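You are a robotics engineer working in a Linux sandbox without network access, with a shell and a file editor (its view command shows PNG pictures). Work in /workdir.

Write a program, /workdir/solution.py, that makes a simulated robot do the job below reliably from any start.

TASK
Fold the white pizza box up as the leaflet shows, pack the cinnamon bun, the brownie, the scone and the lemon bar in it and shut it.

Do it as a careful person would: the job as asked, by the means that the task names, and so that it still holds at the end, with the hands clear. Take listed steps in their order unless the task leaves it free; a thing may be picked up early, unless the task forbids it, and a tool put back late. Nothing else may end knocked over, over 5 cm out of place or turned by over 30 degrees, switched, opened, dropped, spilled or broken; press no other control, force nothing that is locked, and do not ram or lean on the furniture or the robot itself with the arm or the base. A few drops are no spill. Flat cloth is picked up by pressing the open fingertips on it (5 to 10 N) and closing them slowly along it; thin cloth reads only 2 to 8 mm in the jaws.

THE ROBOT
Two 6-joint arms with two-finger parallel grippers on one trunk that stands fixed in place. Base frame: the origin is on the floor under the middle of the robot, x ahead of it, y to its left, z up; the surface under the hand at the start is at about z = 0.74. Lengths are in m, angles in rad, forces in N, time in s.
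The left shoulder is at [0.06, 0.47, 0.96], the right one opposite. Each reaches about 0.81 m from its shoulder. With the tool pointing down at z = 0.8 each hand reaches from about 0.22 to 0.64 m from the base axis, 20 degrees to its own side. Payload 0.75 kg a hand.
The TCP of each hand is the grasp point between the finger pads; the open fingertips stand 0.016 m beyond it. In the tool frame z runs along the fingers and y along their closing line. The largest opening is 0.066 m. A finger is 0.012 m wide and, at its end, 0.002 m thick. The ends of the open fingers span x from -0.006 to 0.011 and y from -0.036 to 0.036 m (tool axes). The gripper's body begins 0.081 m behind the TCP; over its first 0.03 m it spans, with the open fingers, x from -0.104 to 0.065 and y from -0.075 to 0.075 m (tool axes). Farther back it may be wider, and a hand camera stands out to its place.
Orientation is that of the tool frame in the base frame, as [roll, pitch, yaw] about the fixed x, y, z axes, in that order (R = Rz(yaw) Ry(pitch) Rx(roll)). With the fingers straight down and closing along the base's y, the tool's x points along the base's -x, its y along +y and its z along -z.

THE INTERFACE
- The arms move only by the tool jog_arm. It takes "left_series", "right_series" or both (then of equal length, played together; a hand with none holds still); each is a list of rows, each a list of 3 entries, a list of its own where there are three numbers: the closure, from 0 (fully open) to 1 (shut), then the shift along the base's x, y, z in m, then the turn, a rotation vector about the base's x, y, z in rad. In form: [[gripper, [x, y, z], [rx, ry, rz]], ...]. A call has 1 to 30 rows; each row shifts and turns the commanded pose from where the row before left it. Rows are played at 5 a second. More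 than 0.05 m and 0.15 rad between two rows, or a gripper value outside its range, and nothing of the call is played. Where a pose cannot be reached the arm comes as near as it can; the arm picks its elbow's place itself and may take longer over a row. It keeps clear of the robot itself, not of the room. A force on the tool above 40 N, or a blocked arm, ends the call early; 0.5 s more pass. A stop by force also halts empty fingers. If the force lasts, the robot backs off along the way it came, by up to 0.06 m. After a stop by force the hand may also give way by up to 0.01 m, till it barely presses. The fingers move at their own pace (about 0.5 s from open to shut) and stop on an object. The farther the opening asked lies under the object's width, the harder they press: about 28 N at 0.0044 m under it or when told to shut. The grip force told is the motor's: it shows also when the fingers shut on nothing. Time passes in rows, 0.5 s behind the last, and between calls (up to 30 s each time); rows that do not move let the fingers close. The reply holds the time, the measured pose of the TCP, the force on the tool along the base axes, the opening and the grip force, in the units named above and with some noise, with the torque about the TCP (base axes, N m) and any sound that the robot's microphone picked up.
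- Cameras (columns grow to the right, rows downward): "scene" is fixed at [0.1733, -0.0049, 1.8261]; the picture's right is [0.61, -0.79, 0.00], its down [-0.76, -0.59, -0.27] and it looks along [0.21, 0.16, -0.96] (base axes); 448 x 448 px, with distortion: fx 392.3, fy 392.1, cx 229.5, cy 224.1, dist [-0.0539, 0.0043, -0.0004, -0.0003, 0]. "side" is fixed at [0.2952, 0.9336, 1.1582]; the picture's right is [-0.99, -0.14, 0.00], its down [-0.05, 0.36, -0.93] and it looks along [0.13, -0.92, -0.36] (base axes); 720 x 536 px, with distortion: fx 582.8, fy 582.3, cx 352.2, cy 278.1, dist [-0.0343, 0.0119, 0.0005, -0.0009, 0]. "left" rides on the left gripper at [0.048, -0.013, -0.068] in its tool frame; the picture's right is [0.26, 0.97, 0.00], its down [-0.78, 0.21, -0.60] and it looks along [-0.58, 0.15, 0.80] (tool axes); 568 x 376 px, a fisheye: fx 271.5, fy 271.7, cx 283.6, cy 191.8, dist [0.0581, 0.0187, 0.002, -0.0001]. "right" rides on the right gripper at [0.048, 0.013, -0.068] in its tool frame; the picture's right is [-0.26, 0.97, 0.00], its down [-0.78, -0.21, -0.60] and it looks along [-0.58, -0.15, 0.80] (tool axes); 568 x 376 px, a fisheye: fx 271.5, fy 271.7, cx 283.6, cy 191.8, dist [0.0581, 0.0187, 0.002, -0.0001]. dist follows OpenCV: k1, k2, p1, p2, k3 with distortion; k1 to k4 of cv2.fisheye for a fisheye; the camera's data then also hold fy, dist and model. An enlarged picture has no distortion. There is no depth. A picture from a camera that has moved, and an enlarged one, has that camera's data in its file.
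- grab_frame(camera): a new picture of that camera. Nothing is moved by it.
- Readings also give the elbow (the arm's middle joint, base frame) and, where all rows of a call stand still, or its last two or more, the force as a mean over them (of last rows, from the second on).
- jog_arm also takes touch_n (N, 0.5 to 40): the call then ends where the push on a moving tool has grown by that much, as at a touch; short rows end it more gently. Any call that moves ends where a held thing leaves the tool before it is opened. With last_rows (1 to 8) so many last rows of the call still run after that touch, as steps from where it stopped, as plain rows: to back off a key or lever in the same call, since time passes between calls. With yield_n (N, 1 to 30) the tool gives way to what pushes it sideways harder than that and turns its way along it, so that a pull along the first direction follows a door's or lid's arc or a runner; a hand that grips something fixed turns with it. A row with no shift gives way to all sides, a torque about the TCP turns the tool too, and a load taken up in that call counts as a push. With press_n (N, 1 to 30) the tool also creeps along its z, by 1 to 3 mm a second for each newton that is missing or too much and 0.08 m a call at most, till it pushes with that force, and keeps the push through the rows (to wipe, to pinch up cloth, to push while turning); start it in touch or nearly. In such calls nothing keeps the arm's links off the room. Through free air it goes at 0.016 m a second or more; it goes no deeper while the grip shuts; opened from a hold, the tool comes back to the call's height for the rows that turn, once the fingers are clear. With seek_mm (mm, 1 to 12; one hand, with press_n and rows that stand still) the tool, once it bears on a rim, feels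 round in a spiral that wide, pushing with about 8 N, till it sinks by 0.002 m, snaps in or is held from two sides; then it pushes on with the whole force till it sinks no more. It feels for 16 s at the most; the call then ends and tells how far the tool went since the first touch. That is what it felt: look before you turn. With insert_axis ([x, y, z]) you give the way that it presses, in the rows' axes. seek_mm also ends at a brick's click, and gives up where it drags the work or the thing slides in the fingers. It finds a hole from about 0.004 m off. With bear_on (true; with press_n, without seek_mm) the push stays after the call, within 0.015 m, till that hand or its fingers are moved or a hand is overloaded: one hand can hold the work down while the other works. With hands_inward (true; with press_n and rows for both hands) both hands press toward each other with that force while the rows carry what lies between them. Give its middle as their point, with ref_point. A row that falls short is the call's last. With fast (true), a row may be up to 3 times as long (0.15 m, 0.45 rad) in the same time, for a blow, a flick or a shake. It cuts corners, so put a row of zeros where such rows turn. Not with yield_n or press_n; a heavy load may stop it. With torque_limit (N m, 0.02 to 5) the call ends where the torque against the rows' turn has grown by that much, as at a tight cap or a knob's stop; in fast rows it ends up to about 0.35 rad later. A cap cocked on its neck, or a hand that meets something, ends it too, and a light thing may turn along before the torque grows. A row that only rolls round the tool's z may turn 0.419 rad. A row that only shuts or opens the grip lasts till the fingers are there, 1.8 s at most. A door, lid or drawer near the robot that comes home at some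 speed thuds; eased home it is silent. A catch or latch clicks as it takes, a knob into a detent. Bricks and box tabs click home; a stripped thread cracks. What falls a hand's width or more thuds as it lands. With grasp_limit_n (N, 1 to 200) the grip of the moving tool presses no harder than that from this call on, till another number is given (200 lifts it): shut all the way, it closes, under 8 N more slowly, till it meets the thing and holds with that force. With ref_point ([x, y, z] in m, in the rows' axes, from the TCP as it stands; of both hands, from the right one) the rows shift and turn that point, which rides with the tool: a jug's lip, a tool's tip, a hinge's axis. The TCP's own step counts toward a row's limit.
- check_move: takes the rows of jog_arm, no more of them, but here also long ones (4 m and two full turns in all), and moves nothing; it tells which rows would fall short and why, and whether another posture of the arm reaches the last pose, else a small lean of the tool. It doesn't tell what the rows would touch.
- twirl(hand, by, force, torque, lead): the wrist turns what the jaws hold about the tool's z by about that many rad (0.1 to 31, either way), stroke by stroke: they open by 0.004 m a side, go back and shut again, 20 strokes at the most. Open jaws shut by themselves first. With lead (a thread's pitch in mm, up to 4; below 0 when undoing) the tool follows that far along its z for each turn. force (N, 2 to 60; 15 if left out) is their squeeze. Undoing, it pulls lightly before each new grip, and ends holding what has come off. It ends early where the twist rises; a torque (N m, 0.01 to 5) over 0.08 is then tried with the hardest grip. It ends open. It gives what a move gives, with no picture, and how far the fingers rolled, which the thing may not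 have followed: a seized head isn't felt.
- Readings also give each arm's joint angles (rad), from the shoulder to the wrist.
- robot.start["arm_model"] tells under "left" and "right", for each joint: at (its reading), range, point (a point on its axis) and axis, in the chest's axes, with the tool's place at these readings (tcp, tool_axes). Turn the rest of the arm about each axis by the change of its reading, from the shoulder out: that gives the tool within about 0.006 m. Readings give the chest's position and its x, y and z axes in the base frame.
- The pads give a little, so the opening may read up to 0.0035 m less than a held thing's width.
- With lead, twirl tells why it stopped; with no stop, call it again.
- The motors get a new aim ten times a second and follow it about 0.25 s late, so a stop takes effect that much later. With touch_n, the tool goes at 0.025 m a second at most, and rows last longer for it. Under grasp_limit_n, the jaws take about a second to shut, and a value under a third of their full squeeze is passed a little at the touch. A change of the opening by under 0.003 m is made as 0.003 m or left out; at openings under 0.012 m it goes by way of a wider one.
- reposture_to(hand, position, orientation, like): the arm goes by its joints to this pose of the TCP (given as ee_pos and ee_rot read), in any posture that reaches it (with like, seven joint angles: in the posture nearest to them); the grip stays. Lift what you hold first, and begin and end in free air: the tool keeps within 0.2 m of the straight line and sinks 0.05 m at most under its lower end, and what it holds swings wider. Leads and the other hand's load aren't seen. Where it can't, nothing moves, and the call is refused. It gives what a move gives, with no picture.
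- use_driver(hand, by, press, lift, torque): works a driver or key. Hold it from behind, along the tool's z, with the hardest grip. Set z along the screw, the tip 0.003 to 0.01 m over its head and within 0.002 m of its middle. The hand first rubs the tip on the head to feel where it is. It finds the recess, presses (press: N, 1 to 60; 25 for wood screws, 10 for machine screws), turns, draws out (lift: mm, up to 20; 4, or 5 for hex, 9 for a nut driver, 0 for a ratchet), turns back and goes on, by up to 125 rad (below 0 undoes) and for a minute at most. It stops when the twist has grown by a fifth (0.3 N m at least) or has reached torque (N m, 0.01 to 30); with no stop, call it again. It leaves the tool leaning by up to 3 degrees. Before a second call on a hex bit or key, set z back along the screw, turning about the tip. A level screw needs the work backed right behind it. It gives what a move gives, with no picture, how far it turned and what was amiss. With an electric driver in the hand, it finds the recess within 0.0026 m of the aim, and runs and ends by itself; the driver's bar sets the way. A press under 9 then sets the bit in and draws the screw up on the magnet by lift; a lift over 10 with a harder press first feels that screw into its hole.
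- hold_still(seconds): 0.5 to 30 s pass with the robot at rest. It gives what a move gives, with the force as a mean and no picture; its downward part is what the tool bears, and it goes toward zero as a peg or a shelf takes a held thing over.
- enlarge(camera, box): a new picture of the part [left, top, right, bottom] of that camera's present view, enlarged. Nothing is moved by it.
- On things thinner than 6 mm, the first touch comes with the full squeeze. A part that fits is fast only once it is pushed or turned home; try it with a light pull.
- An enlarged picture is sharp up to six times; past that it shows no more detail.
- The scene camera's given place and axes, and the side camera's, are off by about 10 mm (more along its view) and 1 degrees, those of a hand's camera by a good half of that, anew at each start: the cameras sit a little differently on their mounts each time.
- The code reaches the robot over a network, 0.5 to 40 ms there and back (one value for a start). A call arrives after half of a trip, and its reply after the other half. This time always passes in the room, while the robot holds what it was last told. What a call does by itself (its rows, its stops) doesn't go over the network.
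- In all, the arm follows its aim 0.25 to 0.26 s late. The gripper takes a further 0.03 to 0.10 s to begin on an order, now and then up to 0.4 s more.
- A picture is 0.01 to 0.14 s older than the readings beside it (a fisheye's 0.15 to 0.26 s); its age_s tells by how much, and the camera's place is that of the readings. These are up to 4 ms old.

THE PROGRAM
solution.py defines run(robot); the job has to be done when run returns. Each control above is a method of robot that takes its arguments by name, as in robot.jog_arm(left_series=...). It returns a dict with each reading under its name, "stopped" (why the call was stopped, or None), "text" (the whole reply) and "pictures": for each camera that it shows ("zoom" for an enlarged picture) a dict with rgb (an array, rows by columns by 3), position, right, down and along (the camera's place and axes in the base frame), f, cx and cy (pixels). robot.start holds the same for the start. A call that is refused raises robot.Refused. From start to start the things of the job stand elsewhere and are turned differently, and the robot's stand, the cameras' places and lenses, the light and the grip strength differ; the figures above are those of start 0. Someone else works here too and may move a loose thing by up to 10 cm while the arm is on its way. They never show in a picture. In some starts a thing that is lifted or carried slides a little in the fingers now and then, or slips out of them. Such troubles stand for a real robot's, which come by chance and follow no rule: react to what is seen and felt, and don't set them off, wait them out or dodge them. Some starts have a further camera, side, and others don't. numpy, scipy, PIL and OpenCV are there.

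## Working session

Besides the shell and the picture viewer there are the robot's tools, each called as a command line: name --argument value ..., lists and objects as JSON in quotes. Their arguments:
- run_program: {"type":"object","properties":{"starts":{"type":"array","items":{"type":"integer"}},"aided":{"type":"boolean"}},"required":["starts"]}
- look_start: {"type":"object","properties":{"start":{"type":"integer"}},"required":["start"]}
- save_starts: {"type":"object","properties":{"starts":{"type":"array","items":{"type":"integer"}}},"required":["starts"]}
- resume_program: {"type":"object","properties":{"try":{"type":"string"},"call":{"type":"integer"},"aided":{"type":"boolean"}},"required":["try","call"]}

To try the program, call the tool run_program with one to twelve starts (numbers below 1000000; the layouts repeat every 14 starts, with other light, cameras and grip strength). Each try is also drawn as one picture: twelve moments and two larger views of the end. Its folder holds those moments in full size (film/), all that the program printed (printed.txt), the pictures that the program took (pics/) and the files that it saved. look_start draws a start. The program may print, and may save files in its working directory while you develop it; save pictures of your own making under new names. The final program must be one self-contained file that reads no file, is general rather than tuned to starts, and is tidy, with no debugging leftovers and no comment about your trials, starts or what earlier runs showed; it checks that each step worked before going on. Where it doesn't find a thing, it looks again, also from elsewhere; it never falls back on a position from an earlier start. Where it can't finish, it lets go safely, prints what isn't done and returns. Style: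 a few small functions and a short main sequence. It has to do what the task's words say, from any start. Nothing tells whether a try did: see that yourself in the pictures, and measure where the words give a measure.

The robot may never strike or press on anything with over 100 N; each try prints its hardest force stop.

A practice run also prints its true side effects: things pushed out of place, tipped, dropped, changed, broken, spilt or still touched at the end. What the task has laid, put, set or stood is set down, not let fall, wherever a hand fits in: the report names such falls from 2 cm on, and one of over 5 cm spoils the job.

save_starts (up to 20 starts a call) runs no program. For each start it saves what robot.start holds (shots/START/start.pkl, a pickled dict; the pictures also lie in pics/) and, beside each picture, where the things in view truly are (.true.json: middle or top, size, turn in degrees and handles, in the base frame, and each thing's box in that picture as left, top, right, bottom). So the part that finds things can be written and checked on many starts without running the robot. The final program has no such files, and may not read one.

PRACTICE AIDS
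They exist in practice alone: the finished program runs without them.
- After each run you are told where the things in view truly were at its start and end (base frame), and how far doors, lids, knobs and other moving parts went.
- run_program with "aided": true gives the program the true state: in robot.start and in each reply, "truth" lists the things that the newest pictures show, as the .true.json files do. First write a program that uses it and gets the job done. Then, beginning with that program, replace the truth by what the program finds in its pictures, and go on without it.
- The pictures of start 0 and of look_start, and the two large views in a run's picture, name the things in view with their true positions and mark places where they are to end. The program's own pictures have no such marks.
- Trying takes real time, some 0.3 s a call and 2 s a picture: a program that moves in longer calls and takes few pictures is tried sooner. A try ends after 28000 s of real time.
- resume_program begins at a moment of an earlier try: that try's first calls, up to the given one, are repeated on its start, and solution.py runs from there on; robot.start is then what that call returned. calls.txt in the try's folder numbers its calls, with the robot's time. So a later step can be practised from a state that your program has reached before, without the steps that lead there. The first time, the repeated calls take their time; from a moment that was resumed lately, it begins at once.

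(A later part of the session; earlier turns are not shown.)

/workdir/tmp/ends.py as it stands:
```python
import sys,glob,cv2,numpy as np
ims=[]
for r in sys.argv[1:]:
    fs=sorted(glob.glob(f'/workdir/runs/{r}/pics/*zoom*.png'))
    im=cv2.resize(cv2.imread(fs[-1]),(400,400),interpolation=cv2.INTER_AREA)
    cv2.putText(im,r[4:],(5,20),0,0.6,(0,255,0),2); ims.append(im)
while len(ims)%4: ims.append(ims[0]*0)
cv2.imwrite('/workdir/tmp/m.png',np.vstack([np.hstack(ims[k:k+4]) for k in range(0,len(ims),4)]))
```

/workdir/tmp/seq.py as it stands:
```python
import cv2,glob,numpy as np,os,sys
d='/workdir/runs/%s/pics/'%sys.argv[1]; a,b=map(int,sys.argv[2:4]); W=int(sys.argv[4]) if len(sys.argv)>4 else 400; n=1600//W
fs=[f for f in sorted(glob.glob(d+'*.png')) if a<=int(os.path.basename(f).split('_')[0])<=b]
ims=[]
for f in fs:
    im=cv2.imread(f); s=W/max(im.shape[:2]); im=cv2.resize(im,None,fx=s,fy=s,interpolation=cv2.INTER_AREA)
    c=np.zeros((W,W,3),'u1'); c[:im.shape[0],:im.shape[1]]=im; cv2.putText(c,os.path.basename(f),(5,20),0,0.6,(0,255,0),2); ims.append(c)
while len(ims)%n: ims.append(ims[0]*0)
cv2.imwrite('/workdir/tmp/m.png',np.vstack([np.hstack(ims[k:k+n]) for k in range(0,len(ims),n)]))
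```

run_program --starts '[175,176,177,178,179,180,181]'

```text
start 175: the program ran to its end; ended at 947 s after 495 calls; force stops 0; side effects: none; picture: runs/081_start175/film.png
truly, at the start (base frame, m): white pizza box middle [0.447, -0.067, 0.741], turned 160.0 degrees; cinnamon bun middle [0.484, 0.341, 0.762], turned 87.0 degrees; white pizza box inside top [0.446, -0.068, 0.743], turned 160.0 degrees; brownie middle [0.478, 0.252, 0.761], turned 93.0 degrees; scone middle [0.386, 0.256, 0.763], turned 107.0 degrees; lemon bar middle [0.391, 0.344, 0.76], turned 172.0 degrees; bun board middle [0.435, 0.298, 0.745], turned -93.0 degrees; white pizza box right side middle [0.351, -0.032, 0.741], turned to -0.0 degrees (shut 90.0, open 0.0); white pizza box right back ear middle [0.314, -0.132, 0.741], turned to 0.0 degrees (shut 90.0, open 0.0); white pizza box right front ear middle [0.388, 0.069, 0.741], turned to -0.0 degrees (shut 90.0, open 0.0); white pizza box back wall middle [0.41, -0.168, 0.741], turned to -0.0 degrees (shut 90.0, open 0.0); white pizza box right lid wing middle [0.287, -0.235, 0.741], turned to 0.0 degrees (shut 90.0, open 0.0); white pizza box front wall middle [0.484, 0.034, 0.741], turned to -0.0 degrees (shut 90.0, open 0.0); white pizza box wall top middle [0.494, 0.061, 0.741], turned to -0.0 degrees (shut 90.0, open 0.0); white pizza box inner wall middle [0.504, 0.088, 0.741], turned to 0.0 degrees (shut 90.0, open 0.0); white pizza box lid middle [0.375, -0.263, 0.741], turned to 0.0 degrees (shut 90.0, open 0.0)
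truly, at the end (base frame, m): white pizza box middle [0.381, 0.019, 0.741], turned 180.0 degrees; cinnamon bun middle [0.355, -0.029, 0.755], turned -11.0 degrees; white pizza box inside top [0.381, 0.017, 0.743], turned 180.0 degrees; brownie middle [0.349, 0.039, 0.754], turned 0.0 degrees; scone middle [0.41, 0.044, 0.757], turned 49.0 degrees; lemon bar middle [0.414, -0.024, 0.753], turned 91.0 degrees; bun board middle [0.435, 0.298, 0.745], turned -93.0 degrees
truly, parts that move: white pizza box right side turns from 90 (shut) to 0 (open) degrees: -0 at the start, -0 to 154.2 on the way, 89.6 at the end; white pizza box right back ear turns from 90 (shut) to 0 (open) degrees: 0 at the start, -56.7 to 155.7 on the way, 89.7 at the end; white pizza box right front ear turns from 90 (shut) to 0 (open) degrees: -0 at the start, -56.7 to 157.5 on the way, 89.6 at the end; white pizza box back wall turns from 90 (shut) to 0 (open) degrees: -0 at the start, -1.9 to 90.5 on the way, 87.7 at the end; white pizza box right lid wing turns from 90 (shut) to 0 (open) degrees: 0 at the start, 0 to 158.2 on the way, 93.2 at the end; white pizza box front wall turns from 90 (shut) to 0 (open) degrees: -0 at the start, -0 to 90.7 on the way, 89.5 at the end; white pizza box wall top turns from 90 (shut) to 0 (open) degrees: -0 at the start, -0.2 to 97.6 on the way, 83.4 at the end; white pizza box inner wall turns from 90 (shut) to 0 (open) degrees: 0 at the start, 0 to 109.5 on the way, 97 at the end
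Could not crease the near wing yet.
The box is folded, packed and shut.

start 176: the program ran to its end; ended at 1055 s after 583 calls; force stops 0; side effects: none; picture: runs/081_start176/film.png
truly, at the start (base frame, m): white pizza box middle [0.35, -0.124, 0.741], turned 142.0 degrees; cinnamon bun middle [0.597, 0.025, 0.762], turned -32.0 degrees; white pizza box inside top [0.349, -0.125, 0.743], turned 142.0 degrees; brownie middle [0.522, 0.074, 0.761], turned -26.0 degrees; scone middle [0.57, 0.152, 0.763], turned -12.0 degrees; lemon bar middle [0.645, 0.104, 0.76], turned 53.0 degrees; white pizza box left side middle [0.43, -0.187, 0.741], turned to -0.0 degrees (shut 90.0, open 0.0); white pizza box left back ear middle [0.363, -0.271, 0.741], turned to 0.0 degrees (shut 90.0, open 0.0); white pizza box back wall middle [0.283, -0.208, 0.741], turned to -0.0 degrees (shut 90.0, open 0.0); white pizza box left front ear middle [0.497, -0.103, 0.741], turned to -0.0 degrees (shut 90.0, open 0.0); white pizza box right front ear middle [0.337, 0.024, 0.741], turned to -0.0 degrees (shut 90.0, open 0.0); white pizza box front wall middle [0.417, -0.04, 0.741], turned to -0.0 degrees (shut 90.0, open 0.0); white pizza box right side middle [0.27, -0.06, 0.741], turned to -0.0 degrees (shut 90.0, open 0.0); white pizza box inner wall middle [0.452, 0.005, 0.741], turned to 0.0 degrees (shut 90.0, open 0.0); white pizza box wall top middle [0.435, -0.017, 0.741], turned to -0.0 degrees (shut 90.0, open 0.0); white pizza box right back ear middle [0.204, -0.144, 0.741], turned to 0.0 degrees (shut 90.0, open 0.0)
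truly, at the end (base frame, m): white pizza box middle [0.396, -0.009, 0.741], turned -176.0 degrees; cinnamon bun middle [0.375, -0.055, 0.755], turned -90.0 degrees; white pizza box inside top [0.396, -0.01, 0.743], turned -176.0 degrees; brownie middle [0.363, 0.014, 0.754], turned -85.0 degrees; scone middle [0.423, 0.016, 0.757], turned -78.0 degrees; lemon bar middle [0.435, -0.044, 0.753], turned 95.0 degrees; box leaflet middle [0.627, -0.459, 0.873], turned -148.0 degrees
truly, parts that move: white pizza box left side turns from 90 (shut) to 0 (open) degrees: -0 at the start, -0 to 147.1 on the way, 89.6 at the end; white pizza box left back ear turns from 90 (shut) to 0 (open) degrees: 0 at the start, -28.7 to 156.4 on the way, 89.7 at the end; white pizza box back wall turns from 90 (shut) to 0 (open) degrees: -0 at the start, -2 to 90.5 on the way, 87.7 at the end; white pizza box left front ear turns from 90 (shut) to 0 (open) degrees: -0 at the start, -28.7 to 156.4 on the way, 89.6 at the end; white pizza box right front ear turns from 90 (shut) to 0 (open) degrees: -0 at the start, -62.8 to 154.9 on the way, 89.6 at the end; white pizza box front wall turns from 90 (shut) to 0 (open) degrees: -0 at the start, -0.1 to 91.4 on the way, 89.6 at the end; white pizza box right side turns from 90 (shut) to 0 (open) degrees: -0 at the start, -0 to 156 on the way, 89.2 at the end; white pizza box inner wall turns from 90 (shut) to 0 (open) degrees: 0 at the start, 0 to 106.8 on the way, 98 at the end
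The box is folded, packed and shut.

start 177: the program ran to its end; ended at 1001 s after 527 calls; force stops 0; side effects: none; picture: runs/081_start177/film.png
truly, at the start (base frame, m): white pizza box middle [0.325, -0.183, 0.741], turned 167.0 degrees; cinnamon bun middle [0.576, 0.044, 0.762], turned -36.0 degrees; white pizza box inside top [0.325, -0.185, 0.743], turned 167.0 degrees; brownie middle [0.506, 0.098, 0.761], turned -30.0 degrees; scone middle [0.559, 0.173, 0.763], turned -16.0 degrees; lemon bar middle [0.631, 0.12, 0.76], turned 49.0 degrees; white pizza box left front ear middle [0.449, -0.101, 0.741], turned to -0.0 degrees (shut 90.0, open 0.0); white pizza box left side middle [0.425, -0.206, 0.741], turned to -0.0 degrees (shut 90.0, open 0.0); white pizza box front wall middle [0.35, -0.079, 0.741], turned to -0.0 degrees (shut 90.0, open 0.0); white pizza box wall top middle [0.356, -0.05, 0.741], turned to -0.0 degrees (shut 90.0, open 0.0); white pizza box inner wall middle [0.363, -0.023, 0.741], turned to 0.0 degrees (shut 90.0, open 0.0); white pizza box right front ear middle [0.25, -0.055, 0.741], turned to -0.0 degrees (shut 90.0, open 0.0); white pizza box right side middle [0.226, -0.16, 0.741], turned to -0.0 degrees (shut 90.0, open 0.0); white pizza box left back ear middle [0.4, -0.31, 0.741], turned to 0.0 degrees (shut 90.0, open 0.0); white pizza box back wall middle [0.301, -0.288, 0.741], turned to -0.0 degrees (shut 90.0, open 0.0); white pizza box right back ear middle [0.202, -0.264, 0.741], turned to 0.0 degrees (shut 90.0, open 0.0)
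truly, at the end (base frame, m): white pizza box middle [0.388, -0.027, 0.741], turned 178.0 degrees; cinnamon bun middle [0.362, -0.069, 0.755], turned -119.0 degrees; white pizza box inside top [0.388, -0.029, 0.743], turned 178.0 degrees; brownie middle [0.355, -0.003, 0.754], turned -91.0 degrees; scone middle [0.416, -0.007, 0.757], turned -80.0 degrees; lemon bar middle [0.418, -0.063, 0.753], turned 90.0 degrees; box leaflet middle [0.601, -0.431, 0.873], turned -122.0 degrees
truly, parts that move: white pizza box left front ear turns from 90 (shut) to 0 (open) degrees: -0 at the start, -29.7 to 156.6 on the way, 89.6 at the end; white pizza box left side turns from 90 (shut) to 0 (open) degrees: -0 at the start, -0 to 147.3 on the way, 89.6 at the end; white pizza box front wall turns from 90 (shut) to 0 (open) degrees: -0 at the start, -0.1 to 91.8 on the way, 89.6 at the end; white pizza box wall top turns from 90 (shut) to 0 (open) degrees: -0 at the start, -0.1 to 97.4 on the way, 82.2 at the end; white pizza box inner wall turns from 90 (shut) to 0 (open) degrees: 0 at the start, 0 to 110 on the way, 98.2 at the end; white pizza box right front ear turns from 90 (shut) to 0 (open) degrees: -0 at the start, -58.5 to 156.4 on the way, 89.6 at the end; white pizza box right side turns from 90 (shut) to 0 (open) degrees: -0 at the start, -0 to 154.7 on the way, 89.6 at the end; white pizza box left back ear turns from 90 (shut) to 0 (open) degrees: 0 at the start, -29.6 to 156.7 on the way, 90 at the end
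Could not pack the cinnamon bun: the cinnamon bun is not under the hand.
The box is folded, packed and shut.

start 178: the program ran to its end; ended at 1193 s after 676 calls; force stops 0; side effects: none; picture: runs/081_start178/film.png
truly, at the start (base frame, m): white pizza box middle [0.37, -0.252, 0.741], turned 115.0 degrees; cinnamon bun middle [0.512, -0.048, 0.762], turned -34.0 degrees; white pizza box inside top [0.368, -0.252, 0.743], turned 115.0 degrees; brownie middle [0.44, 0.003, 0.761], turned -28.0 degrees; scone middle [0.49, 0.08, 0.763], turned -14.0 degrees; lemon bar middle [0.563, 0.03, 0.76], turned 51.0 degrees; white pizza box right side middle [0.326, -0.159, 0.741], turned to -0.0 degrees (shut 90.0, open 0.0); white pizza box back wall middle [0.272, -0.297, 0.741], turned to -0.0 degrees (shut 90.0, open 0.0); bun board middle [0.501, 0.016, 0.745], turned 146.0 degrees; white pizza box front wall middle [0.467, -0.206, 0.741], turned to -0.0 degrees (shut 90.0, open 0.0); white pizza box right back ear middle [0.23, -0.204, 0.741], turned to 0.0 degrees (shut 90.0, open 0.0); white pizza box left side middle [0.413, -0.344, 0.741], turned to -0.0 degrees (shut 90.0, open 0.0); white pizza box right front ear middle [0.424, -0.114, 0.741], turned to -0.0 degrees (shut 90.0, open 0.0); white pizza box wall top middle [0.493, -0.194, 0.741], turned to -0.0 degrees (shut 90.0, open 0.0); white pizza box left back ear middle [0.316, -0.389, 0.741], turned to 0.0 degrees (shut 90.0, open 0.0); white pizza box inner wall middle [0.519, -0.182, 0.741], turned to 0.0 degrees (shut 90.0, open 0.0)
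truly, at the end (base frame, m): white pizza box middle [0.389, -0.158, 0.741], turned -178.0 degrees; cinnamon bun middle [0.364, -0.203, 0.755], turned -88.0 degrees; white pizza box inside top [0.389, -0.16, 0.743], turned -178.0 degrees; brownie middle [0.355, -0.131, 0.754], turned -90.0 degrees; scone middle [0.419, -0.125, 0.757], turned -72.0 degrees; lemon bar middle [0.427, -0.188, 0.753], turned 91.0 degrees; box leaflet middle [0.531, -0.487, 0.873], turned -137.0 degrees; white pizza box right back ear middle [0.344, -0.238, 0.767], turned to 89.5 degrees (shut 90.0, open 0.0); white pizza box back wall middle [0.392, -0.241, 0.767], turned to 87.7 degrees (shut 90.0, open 0.0); white pizza box right lid wing middle [0.317, -0.165, 0.77], turned to 90.0 degrees (shut 90.0, open 0.0); white pizza box left back ear middle [0.44, -0.235, 0.767], turned to 89.5 degrees (shut 90.0, open 0.0); white pizza box right side middle [0.313, -0.16, 0.767], turned to 89.8 degrees (shut 90.0, open 0.0); white pizza box lid middle [0.389, -0.165, 0.79], turned to 94.4 degrees (shut 90.0, open 0.0)
truly, parts that move: white pizza box right side turns from 90 (shut) to 0 (open) degrees: -0 at the start, -0 to 153.3 on the way, 89.8 at the end; white pizza box back wall turns from 90 (shut) to 0 (open) degrees: -0 at the start, -2.2 to 90.5 on the way, 87.7 at the end; white pizza box front wall turns from 90 (shut) to 0 (open) degrees: -0 at the start, -0.1 to 91.1 on the way, 89.5 at the end; white pizza box right back ear turns from 90 (shut) to 0 (open) degrees: 0 at the start, -53.6 to 154.7 on the way, 89.5 at the end; white pizza box left side turns from 90 (shut) to 0 (open) degrees: -0 at the start, -0 to 148 on the way, 89.6 at the end; white pizza box right front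 ear turns from 90 (shut) to 0 (open) degrees: -0 at the start, -53.6 to 155.5 on the way, 89.6 at the end; white pizza box wall top turns from 90 (shut) to 0 (open) degrees: -0 at the start, -0.2 to 97.6 on the way, 84.9 at the end; white pizza box left back ear turns from 90 (shut) to 0 (open) degrees: 0 at the start, -32.6 to 156.6 on the way, 89.5 at the end
Could not put the board back: the fingers have slipped onto the board.
The box is folded, packed and shut.

start 179: the program ran to its end; ended at 951 s after 485 calls; force stops 0; side effects: none; picture: runs/081_start179/film.png
truly, at the start (base frame, m): white pizza box middle [0.386, -0.029, 0.741], turned 171.0 degrees; cinnamon bun middle [0.267, 0.449, 0.762], turned -171.0 degrees; white pizza box inside top [0.386, -0.03, 0.743], turned 171.0 degrees; brownie middle [0.355, 0.46, 0.761], turned -165.0 degrees; scone middle [0.37, 0.37, 0.763], turned -151.0 degrees; lemon bar middle [0.282, 0.357, 0.76], turned -86.0 degrees; white pizza box right side middle [0.285, -0.013, 0.741], turned to -0.0 degrees (shut 90.0, open 0.0); white pizza box right front ear middle [0.302, 0.093, 0.741], turned to -0.0 degrees (shut 90.0, open 0.0); white pizza box front wall middle [0.403, 0.077, 0.741], turned to -0.0 degrees (shut 90.0, open 0.0); white pizza box wall top middle [0.407, 0.106, 0.741], turned to -0.0 degrees (shut 90.0, open 0.0); white pizza box right back ear middle [0.269, -0.118, 0.741], turned to 0.0 degrees (shut 90.0, open 0.0); white pizza box inner wall middle [0.411, 0.134, 0.741], turned to 0.0 degrees (shut 90.0, open 0.0); white pizza box back wall middle [0.369, -0.135, 0.741], turned to -0.0 degrees (shut 90.0, open 0.0); bun board middle [0.318, 0.409, 0.745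], turned 9.0 degrees; white pizza box left side middle [0.487, -0.044, 0.741], turned to -0.0 degrees (shut 90.0, open 0.0); white pizza box left front ear middle [0.503, 0.062, 0.741], turned to -0.0 degrees (shut 90.0, open 0.0)
truly, at the end (base frame, m): white pizza box middle [0.377, 0.027, 0.741], turned -177.0 degrees; cinnamon bun middle [0.353, -0.023, 0.755], turned 134.0 degrees; white pizza box inside top [0.377, 0.025, 0.743], turned -177.0 degrees; brownie middle [0.341, 0.046, 0.754], turned 96.0 degrees; scone middle [0.403, 0.05, 0.757], turned 140.0 degrees; lemon bar middle [0.413, -0.012, 0.753], turned -88.0 degrees; bun board middle [0.318, 0.409, 0.745], turned 9.0 degrees; towel middle [0.518, 0.535, 0.756], its own corners [[0.572, 0.636, 0.745], [0.435, 0.614, 0.742], [0.442, 0.417, 0.743], [0.594, 0.466, 0.741]], 26% lying open; white pizza box wall top middle [0.373, 0.105, 0.793], turned to 85.2 degrees (shut 90.0, open 0.0)
truly, parts that move: white pizza box right side turns from 90 (shut) to 0 (open) degrees: -0 at the start, -0 to 153.8 on the way, 89.6 at the end; white pizza box right front ear turns from 90 (shut) to 0 (open) degrees: -0 at the start, -55.5 to 155.6 on the way, 89.6 at the end; white pizza box front wall turns from 90 (shut) to 0 (open) degrees: -0 at the start, -0.1 to 91.2 on the way, 89.5 at the end; white pizza box wall top turns from 90 (shut) to 0 (open) degrees: -0 at the start, -0.1 to 97.1 on the way, 85.2 at the end; white pizza box right back ear turns from 90 (shut) to 0 (open) degrees: 0 at the start, -55.4 to 156.3 on the way, 89.5 at the end; white pizza box inner wall turns from 90 (shut) to 0 (open) degrees: 0 at the start, 0 to 110 on the way, 95.2 at the end; white pizza box back wall turns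 from 90 (shut) to 0 (open) degrees: -0 at the start, -1.9 to 90.5 on the way, 87.7 at the end; white pizza box left side turns from 90 (shut) to 0 (open) degrees: -0 at the start, -0 to 149 on the way, 89.6 at the end
The box is folded, packed and shut.

start 180: the program ran to its end; ended at 1094 s after 610 calls; force stops 0; side effects: scone broken; picture: runs/081_start180/film.png
truly, at the start (base frame, m): white pizza box middle [0.332, -0.161, 0.741], turned 153.0 degrees; cinnamon bun middle [0.471, 0.129, 0.762], turned -150.0 degrees; white pizza box inside top [0.331, -0.163, 0.743], turned 153.0 degrees; brownie middle [0.549, 0.172, 0.761], turned -144.0 degrees; scone middle [0.596, 0.092, 0.763], turned -130.0 degrees; lemon bar middle [0.518, 0.049, 0.76], turned -65.0 degrees; white pizza box right side middle [0.241, -0.115, 0.741], turned to -0.0 degrees (shut 90.0, open 0.0); white pizza box back wall middle [0.283, -0.257, 0.741], turned to -0.0 degrees (shut 90.0, open 0.0); white pizza box front wall middle [0.38, -0.065, 0.741], turned to -0.0 degrees (shut 90.0, open 0.0); white pizza box left side middle [0.423, -0.207, 0.741], turned to -0.0 degrees (shut 90.0, open 0.0); white pizza box wall top middle [0.393, -0.04, 0.741], turned to -0.0 degrees (shut 90.0, open 0.0); white pizza box right back ear middle [0.192, -0.21, 0.741], turned to 0.0 degrees (shut 90.0, open 0.0); white pizza box right front ear middle [0.289, -0.019, 0.741], turned to -0.0 degrees (shut 90.0, open 0.0); white pizza box left back ear middle [0.374, -0.302, 0.741], turned to 0.0 degrees (shut 90.0, open 0.0); white pizza box left front ear middle [0.471, -0.111, 0.741], turned to -0.0 degrees (shut 90.0, open 0.0); white pizza box inner wall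 middle [0.406, -0.014, 0.741], turned to 0.0 degrees (shut 90.0, open 0.0)
truly, at the end (base frame, m): white pizza box middle [0.374, -0.031, 0.741], turned -176.0 degrees; cinnamon bun middle [0.35, -0.077, 0.755], turned 167.0 degrees; white pizza box inside top [0.374, -0.032, 0.743], turned -176.0 degrees; brownie middle [0.338, -0.008, 0.754], turned -174.0 degrees; scone middle [0.398, -0.006, 0.757], turned 170.0 degrees; lemon bar middle [0.409, -0.069, 0.753], turned -87.0 degrees; white pizza box right back ear middle [0.332, -0.113, 0.767], turned to 89.7 degrees (shut 90.0, open 0.0)
truly, parts that move: white pizza box right side turns from 90 (shut) to 0 (open) degrees: -0 at the start, -0 to 152.4 on the way, 89.7 at the end; white pizza box back wall turns from 90 (shut) to 0 (open) degrees: -0 at the start, -1.8 to 90.5 on the way, 87.7 at the end; white pizza box front wall turns from 90 (shut) to 0 (open) degrees: -0 at the start, -0 to 91.4 on the way, 89.6 at the end; white pizza box left side turns from 90 (shut) to 0 (open) degrees: -0 at the start, -0 to 147.8 on the way, 89.7 at the end; white pizza box wall top turns from 90 (shut) to 0 (open) degrees: -0 at the start, -0.2 to 97.4 on the way, 82.5 at the end; white pizza box right back ear turns from 90 (shut) to 0 (open) degrees: 0 at the start, -50.4 to 155.1 on the way, 89.7 at the end; white pizza box right front ear turns from 90 (shut) to 0 (open) degrees: -0 at the start, -50.4 to 155.7 on the way, 89.6 at the end; white pizza box left back ear turns from 90 (shut) to 0 (open) degrees: 0 at the start, -31.8 to 155 on the way, 89.7 at the end
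Could not crease the near wing yet.
The box is folded, packed and shut.

start 181: the program ran to its end; ended at 936 s after 485 calls; force stops 0; side effects: none; picture: runs/081_start181/film.png
truly, at the start (base frame, m): white pizza box middle [0.459, 0.002, 0.741], turned -176.0 degrees; cinnamon bun middle [0.468, 0.335, 0.762], turned 66.0 degrees; white pizza box inside top [0.459, 0.001, 0.743], turned -176.0 degrees; brownie middle [0.431, 0.254, 0.761], turned 72.0 degrees; scone middle [0.346, 0.289, 0.763], turned 86.0 degrees; lemon bar middle [0.382, 0.371, 0.76], turned 151.0 degrees; white pizza box right side middle [0.357, -0.005, 0.741], turned to -0.0 degrees (shut 90.0, open 0.0); white pizza box right front ear middle [0.35, 0.103, 0.741], turned to -0.0 degrees (shut 90.0, open 0.0); bun board middle [0.407, 0.312, 0.745], turned -114.0 degrees; white pizza box right back ear middle [0.364, -0.111, 0.741], turned to 0.0 degrees (shut 90.0, open 0.0); white pizza box front wall middle [0.451, 0.109, 0.741], turned to -0.0 degrees (shut 90.0, open 0.0); white pizza box wall top middle [0.449, 0.138, 0.741], turned to -0.0 degrees (shut 90.0, open 0.0); white pizza box inner wall middle [0.447, 0.167, 0.741], turned to 0.0 degrees (shut 90.0, open 0.0); towel middle [0.568, 0.585, 0.756], its own corners [[0.622, 0.686, 0.745], [0.485, 0.664, 0.742], [0.492, 0.467, 0.743], [0.644, 0.516, 0.741]], 26% lying open; white pizza box back wall middle [0.466, -0.105, 0.741], turned to -0.0 degrees (shut 90.0, open 0.0); white pizza box right lid wing middle [0.382, -0.216, 0.741], turned to 0.0 degrees (shut 90.0, open 0.0)
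truly, at the end (base frame, m): white pizza box middle [0.382, 0.026, 0.741], turned -179.0 degrees; cinnamon bun middle [0.355, -0.021, 0.755], turned -5.0 degrees; white pizza box inside top [0.382, 0.024, 0.743], turned -179.0 degrees; brownie middle [0.351, 0.05, 0.754], turned 2.0 degrees; scone middle [0.41, 0.05, 0.757], turned 26.0 degrees; lemon bar middle [0.417, -0.014, 0.753], turned 91.0 degrees; bun board middle [0.407, 0.312, 0.745], turned -114.0 degrees
truly, parts that move: white pizza box right side turns from 90 (shut) to 0 (open) degrees: -0 at the start, -0 to 152.7 on the way, 89.6 at the end; white pizza box right front ear turns from 90 (shut) to 0 (open) degrees: -0 at the start, -51.4 to 155.2 on the way, 89.6 at the end; white pizza box right back ear turns from 90 (shut) to 0 (open) degrees: 0 at the start, -51.3 to 155.5 on the way, 89.5 at the end; white pizza box front wall turns from 90 (shut) to 0 (open) degrees: -0 at the start, -0 to 91.6 on the way, 89.5 at the end; white pizza box wall top turns from 90 (shut) to 0 (open) degrees: -0 at the start, -0.2 to 97.4 on the way, 83.9 at the end; white pizza box inner wall turns from 90 (shut) to 0 (open) degrees: 0 at the start, 0 to 106.6 on the way, 96.5 at the end; white pizza box back wall turns from 90 (shut) to 0 (open) degrees: -0 at the start, -1.8 to 90.5 on the way, 87.7 at the end; white pizza box right lid wing turns from 90 (shut) to 0 (open) degrees: 0 at the start, 0 to 160.7 on the way, 94.7 at the end
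Could not crease the near wing yet.
The box is folded, packed and shut.
```

```bash
cd /workdir; md5sum solution.py; cat runs/081_start180/printed.txt; ls runs/081_start180/pics/*.png | xargs -n1 basename | tr '\n' ' '; echo; tail -75 runs/081_start180/calls.txt | tr '\n' ';'
```

```text
3c6e3e1dbc444a5ac9900c61d2ced922  solution.py
Could not crease the near wing yet.
The box is folded, packed and shut.
000_left.png 000_right.png 000_scene.png 000_side.png 003_scene.png 004_zoom.png 008_zoom.png 009_scene.png 010_zoom.png 012_zoom.png 027_zoom.png 028_scene.png 029_zoom.png 031_zoom.png 042_zoom.png 043_scene.png 044_zoom.png 046_zoom.png 058_zoom.png 059_scene.png 060_zoom.png 062_zoom.png 073_zoom.png 074_scene.png 075_zoom.png 077_zoom.png 087_zoom.png 088_scene.png 089_zoom.png 091_zoom.png 100_zoom.png 102_zoom.png 112_zoom.png 116_zoom.png 120_left.png 123_left.png 127_left.png 130_left.png 134_left.png 137_left.png 141_left.png 144_left.png 148_left.png 151_left.png 158_right.png 162_right.png 165_right.png 168_right.png 173_right.png 179_right.png 183_right.png 186_right.png 189_right.png 193_right.png 196_zoom.png 201_zoom.png 202_scene.png 203_zoom.png 205_zoom.png 210_zoom.png 212_zoom.png 218_zoom.png 220_zoom.png 225_zoom.png 228_zoom.png 233_zoom.png 235_zoom.png 242_zoom.png 252_zoom.png 254_zoom.png 260_zoom.png 262_zoom.png 272_zoom.png 283_zoom.png 285_zoom.png 301_zoom.png 303_zoom.png 318_zoom.png 321_zoom.png 328_zoom.png 330_zoom.png 335_zoom.png 337_zoom.png 353_zoom.png 355_zoom.png 370_zoom.png 372_zoom.png 377_zoom.png 379_zoom.png 388_zoom.png 390_zoom.png 397_zoom.png 399_zoom.png 413_zoom.png 425_zoom.png 426_zoom.png 428_zoom.png 434_zoom.png 445_zoom.png 447_zoom.png 456_zoom.png 458_zoom.png 470_zoom.png 472_zoom.png 485_zoom.png 488_zoom.png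 490_zoom.png 494_zoom.png 497_zoom.png 504_zoom.png 506_zoom.png 510_zoom.png 513_zoom.png 520_zoom.png 523_zoom.png 525_zoom.png 529_zoom.png 532_zoom.png 539_zoom.png 542_zoom.png 554_zoom.png 555_zoom.png 558_zoom.png 562_zoom.png 563_zoom.png 565_zoom.png 569_left.png 573_zoom.png 579_zoom.png 580_zoom.png 581_zoom.png 582_zoom.png 583_zoom.png 587_left.png 591_zoom.png 597_zoom.png 598_zoom.png 599_zoom.png 600_zoom.png 602_zoom.png 606_left.png 610_zoom.png 616_zoom.png 617_zoom.png 618_zoom.png 619_zoom.png 620_zoom.png 624_left.png 628_zoom.png 634_zoom.png 635_zoom.png 639_zoom.png 645_zoom.png 649_zoom.png 655_zoom.png 665_zoom.png 
536 975.0 s jog_arm;537 977.4 s jog_arm;538 977.4 s enlarge;539 979.4 s jog_arm;540 980.5 s jog_arm;541 983.1 s jog_arm;542 986.9 s jog_arm;543 987.6 s reposture_to;544 987.6 s enlarge;545 988.2 s enlarge;546 988.3 s enlarge;547 989.4 s enlarge;548 989.4 s enlarge;549 992.6 s jog_arm;550 993.7 s jog_arm;551 994.7 s hold_still;552 994.7 s grab_frame;553 995.8 s jog_arm;554 999.5 s jog_arm;555 1002.6 s jog_arm;556 1002.7 s enlarge;557 1004.5 s jog_arm;558 1005.6 s jog_arm;559 1008.1 s jog_arm;560 1011.6 s jog_arm;561 1012.4 s reposture_to;562 1012.4 s enlarge;563 1013.1 s enlarge;564 1013.1 s enlarge;565 1014.0 s enlarge;566 1014.1 s enlarge;567 1017.8 s jog_arm;568 1018.9 s jog_arm;569 1019.9 s hold_still;570 1019.9 s grab_frame;571 1021.0 s jog_arm;572 1025.5 s jog_arm;573 1028.3 s jog_arm;574 1028.3 s enlarge;575 1030.2 s jog_arm;576 1031.4 s jog_arm;577 1034.1 s jog_arm;578 1037.4 s jog_arm;579 1038.1 s reposture_to;580 1038.1 s enlarge;581 1038.7 s enlarge;582 1044.7 s jog_arm;583 1046.8 s jog_arm;584 1046.8 s enlarge;585 1049.1 s jog_arm;586 1052.5 s jog_arm;587 1054.4 s jog_arm;588 1056.8 s jog_arm;589 1057.7 s jog_arm;590 1057.7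 s enlarge;591 1059.8 s jog_arm;592 1061.3 s jog_arm;593 1062.8 s hold_still;594 1062.8 s enlarge;595 1064.2 s jog_arm;596 1065.7 s hold_still;597 1067.5 s jog_arm;598 1069.0 s hold_still;599 1070.7 s jog_arm;600 1070.7 s enlarge;601 1073.6 s jog_arm;602 1079.1 s hold_still;603 1080.8 s jog_arm;604 1084.3 s hold_still;605 1086.0 s jog_arm;606 1091.8 s jog_arm;607 1092.9 s jog_arm;608 1093.6 s reposture_to;609 1094.3 s reposture_to;610 1094.3 s enlarge;
```

View /workdir/runs/081_start180/film.png

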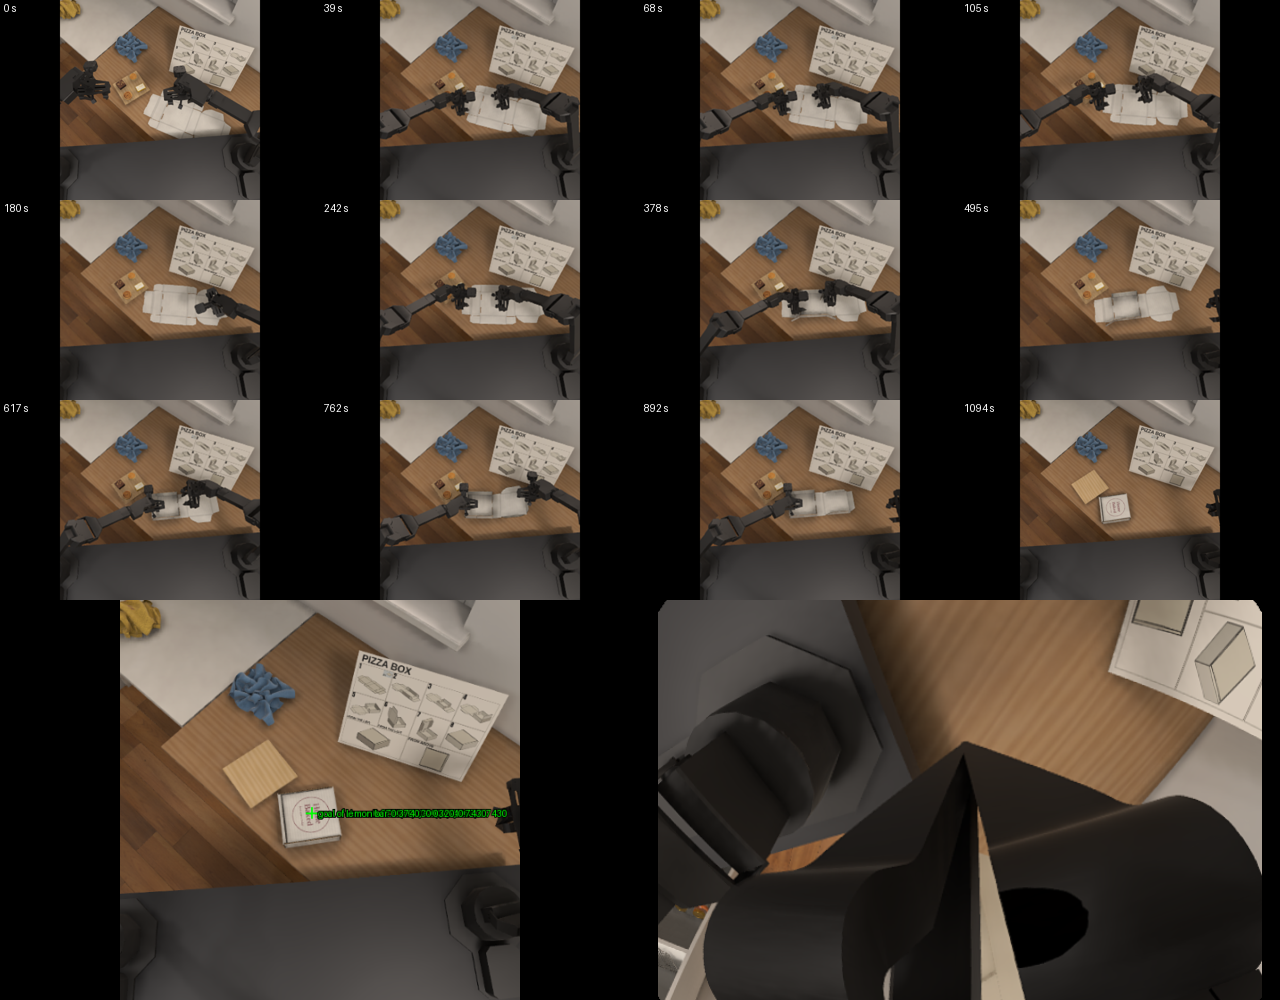

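run_program --starts '[194]'

```text
start 194: the program ran to its end; ended at 1017 s after 544 calls; force stops 0; side effects: none; picture: runs/082_start194/film.png
truly, at the start (base frame, m): white pizza box middle [0.332, -0.161, 0.741], turned 153.0 degrees; cinnamon bun middle [0.471, 0.129, 0.762], turned -150.0 degrees; white pizza box inside top [0.331, -0.163, 0.743], turned 153.0 degrees; brownie middle [0.549, 0.171, 0.761], turned -144.0 degrees; scone middle [0.596, 0.092, 0.763], turned -130.0 degrees; lemon bar middle [0.518, 0.049, 0.76], turned -65.0 degrees; white pizza box right side middle [0.241, -0.115, 0.741], turned to -0.0 degrees (shut 90.0, open 0.0); white pizza box front wall middle [0.38, -0.065, 0.741], turned to -0.0 degrees (shut 90.0, open 0.0); white pizza box left side middle [0.423, -0.207, 0.741], turned to -0.0 degrees (shut 90.0, open 0.0); white pizza box wall top middle [0.393, -0.04, 0.741], turned to -0.0 degrees (shut 90.0, open 0.0); white pizza box back wall middle [0.283, -0.257, 0.741], turned to -0.0 degrees (shut 90.0, open 0.0); white pizza box right front ear middle [0.289, -0.019, 0.741], turned to -0.0 degrees (shut 90.0, open 0.0); white pizza box left front ear middle [0.471, -0.112, 0.741], turned to -0.0 degrees (shut 90.0, open 0.0); white pizza box inner wall middle [0.406, -0.014, 0.741], turned to 0.0 degrees (shut 90.0, open 0.0); white pizza box right back ear middle [0.192, -0.21, 0.741], turned to 0.0 degrees (shut 90.0, open 0.0); white pizza box left back ear middle [0.374, -0.302, 0.741], turned to 0.0 degrees (shut 90.0, open 0.0)
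truly, at the end (base frame, m): white pizza box middle [0.366, -0.03, 0.741], turned -174.0 degrees; cinnamon bun middle [0.345, -0.077, 0.755], turned 172.0 degrees; white pizza box inside top [0.367, -0.032, 0.743], turned -174.0 degrees; brownie middle [0.332, -0.012, 0.754], turned -172.0 degrees; scone middle [0.392, -0.003, 0.757], turned -177.0 degrees; lemon bar middle [0.403, -0.065, 0.753], turned -83.0 degrees; white pizza box right back ear middle [0.327, -0.114, 0.767], turned to 89.4 degrees (shut 90.0, open 0.0)
truly, parts that move: white pizza box right side turns from 90 (shut) to 0 (open) degrees: -0 at the start, -0 to 155 on the way, 89.6 at the end; white pizza box front wall turns from 90 (shut) to 0 (open) degrees: -0 at the start, -0 to 91 on the way, 89.5 at the end; white pizza box left side turns from 90 (shut) to 0 (open) degrees: -0 at the start, -0 to 158.5 on the way, 89.6 at the end; white pizza box wall top turns from 90 (shut) to 0 (open) degrees: -0 at the start, -0.1 to 97.6 on the way, 85.1 at the end; white pizza box back wall turns from 90 (shut) to 0 (open) degrees: -0 at the start, -2 to 90.5 on the way, 87.7 at the end; white pizza box right front ear turns from 90 (shut) to 0 (open) degrees: -0 at the start, -59.3 to 155.9 on the way, 89.6 at the end; white pizza box left front ear turns from 90 (shut) to 0 (open) degrees: -0 at the start, -70.2 to 155.8 on the way, 89.6 at the end; white pizza box inner wall turns from 90 (shut) to 0 (open) degrees: 0 at the start, 0 to 109.7 on the way, 95.4 at the end
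The box is folded, packed and shut.
```

```bash
cd /workdir; python3 tmp/seq.py 081_start180 598 665 400; cp tmp/m.png tmp/m180.png; python3 tmp/ends.py $(ls runs | grep -E '^08[0-2]_')
```

```text
(no output)
```

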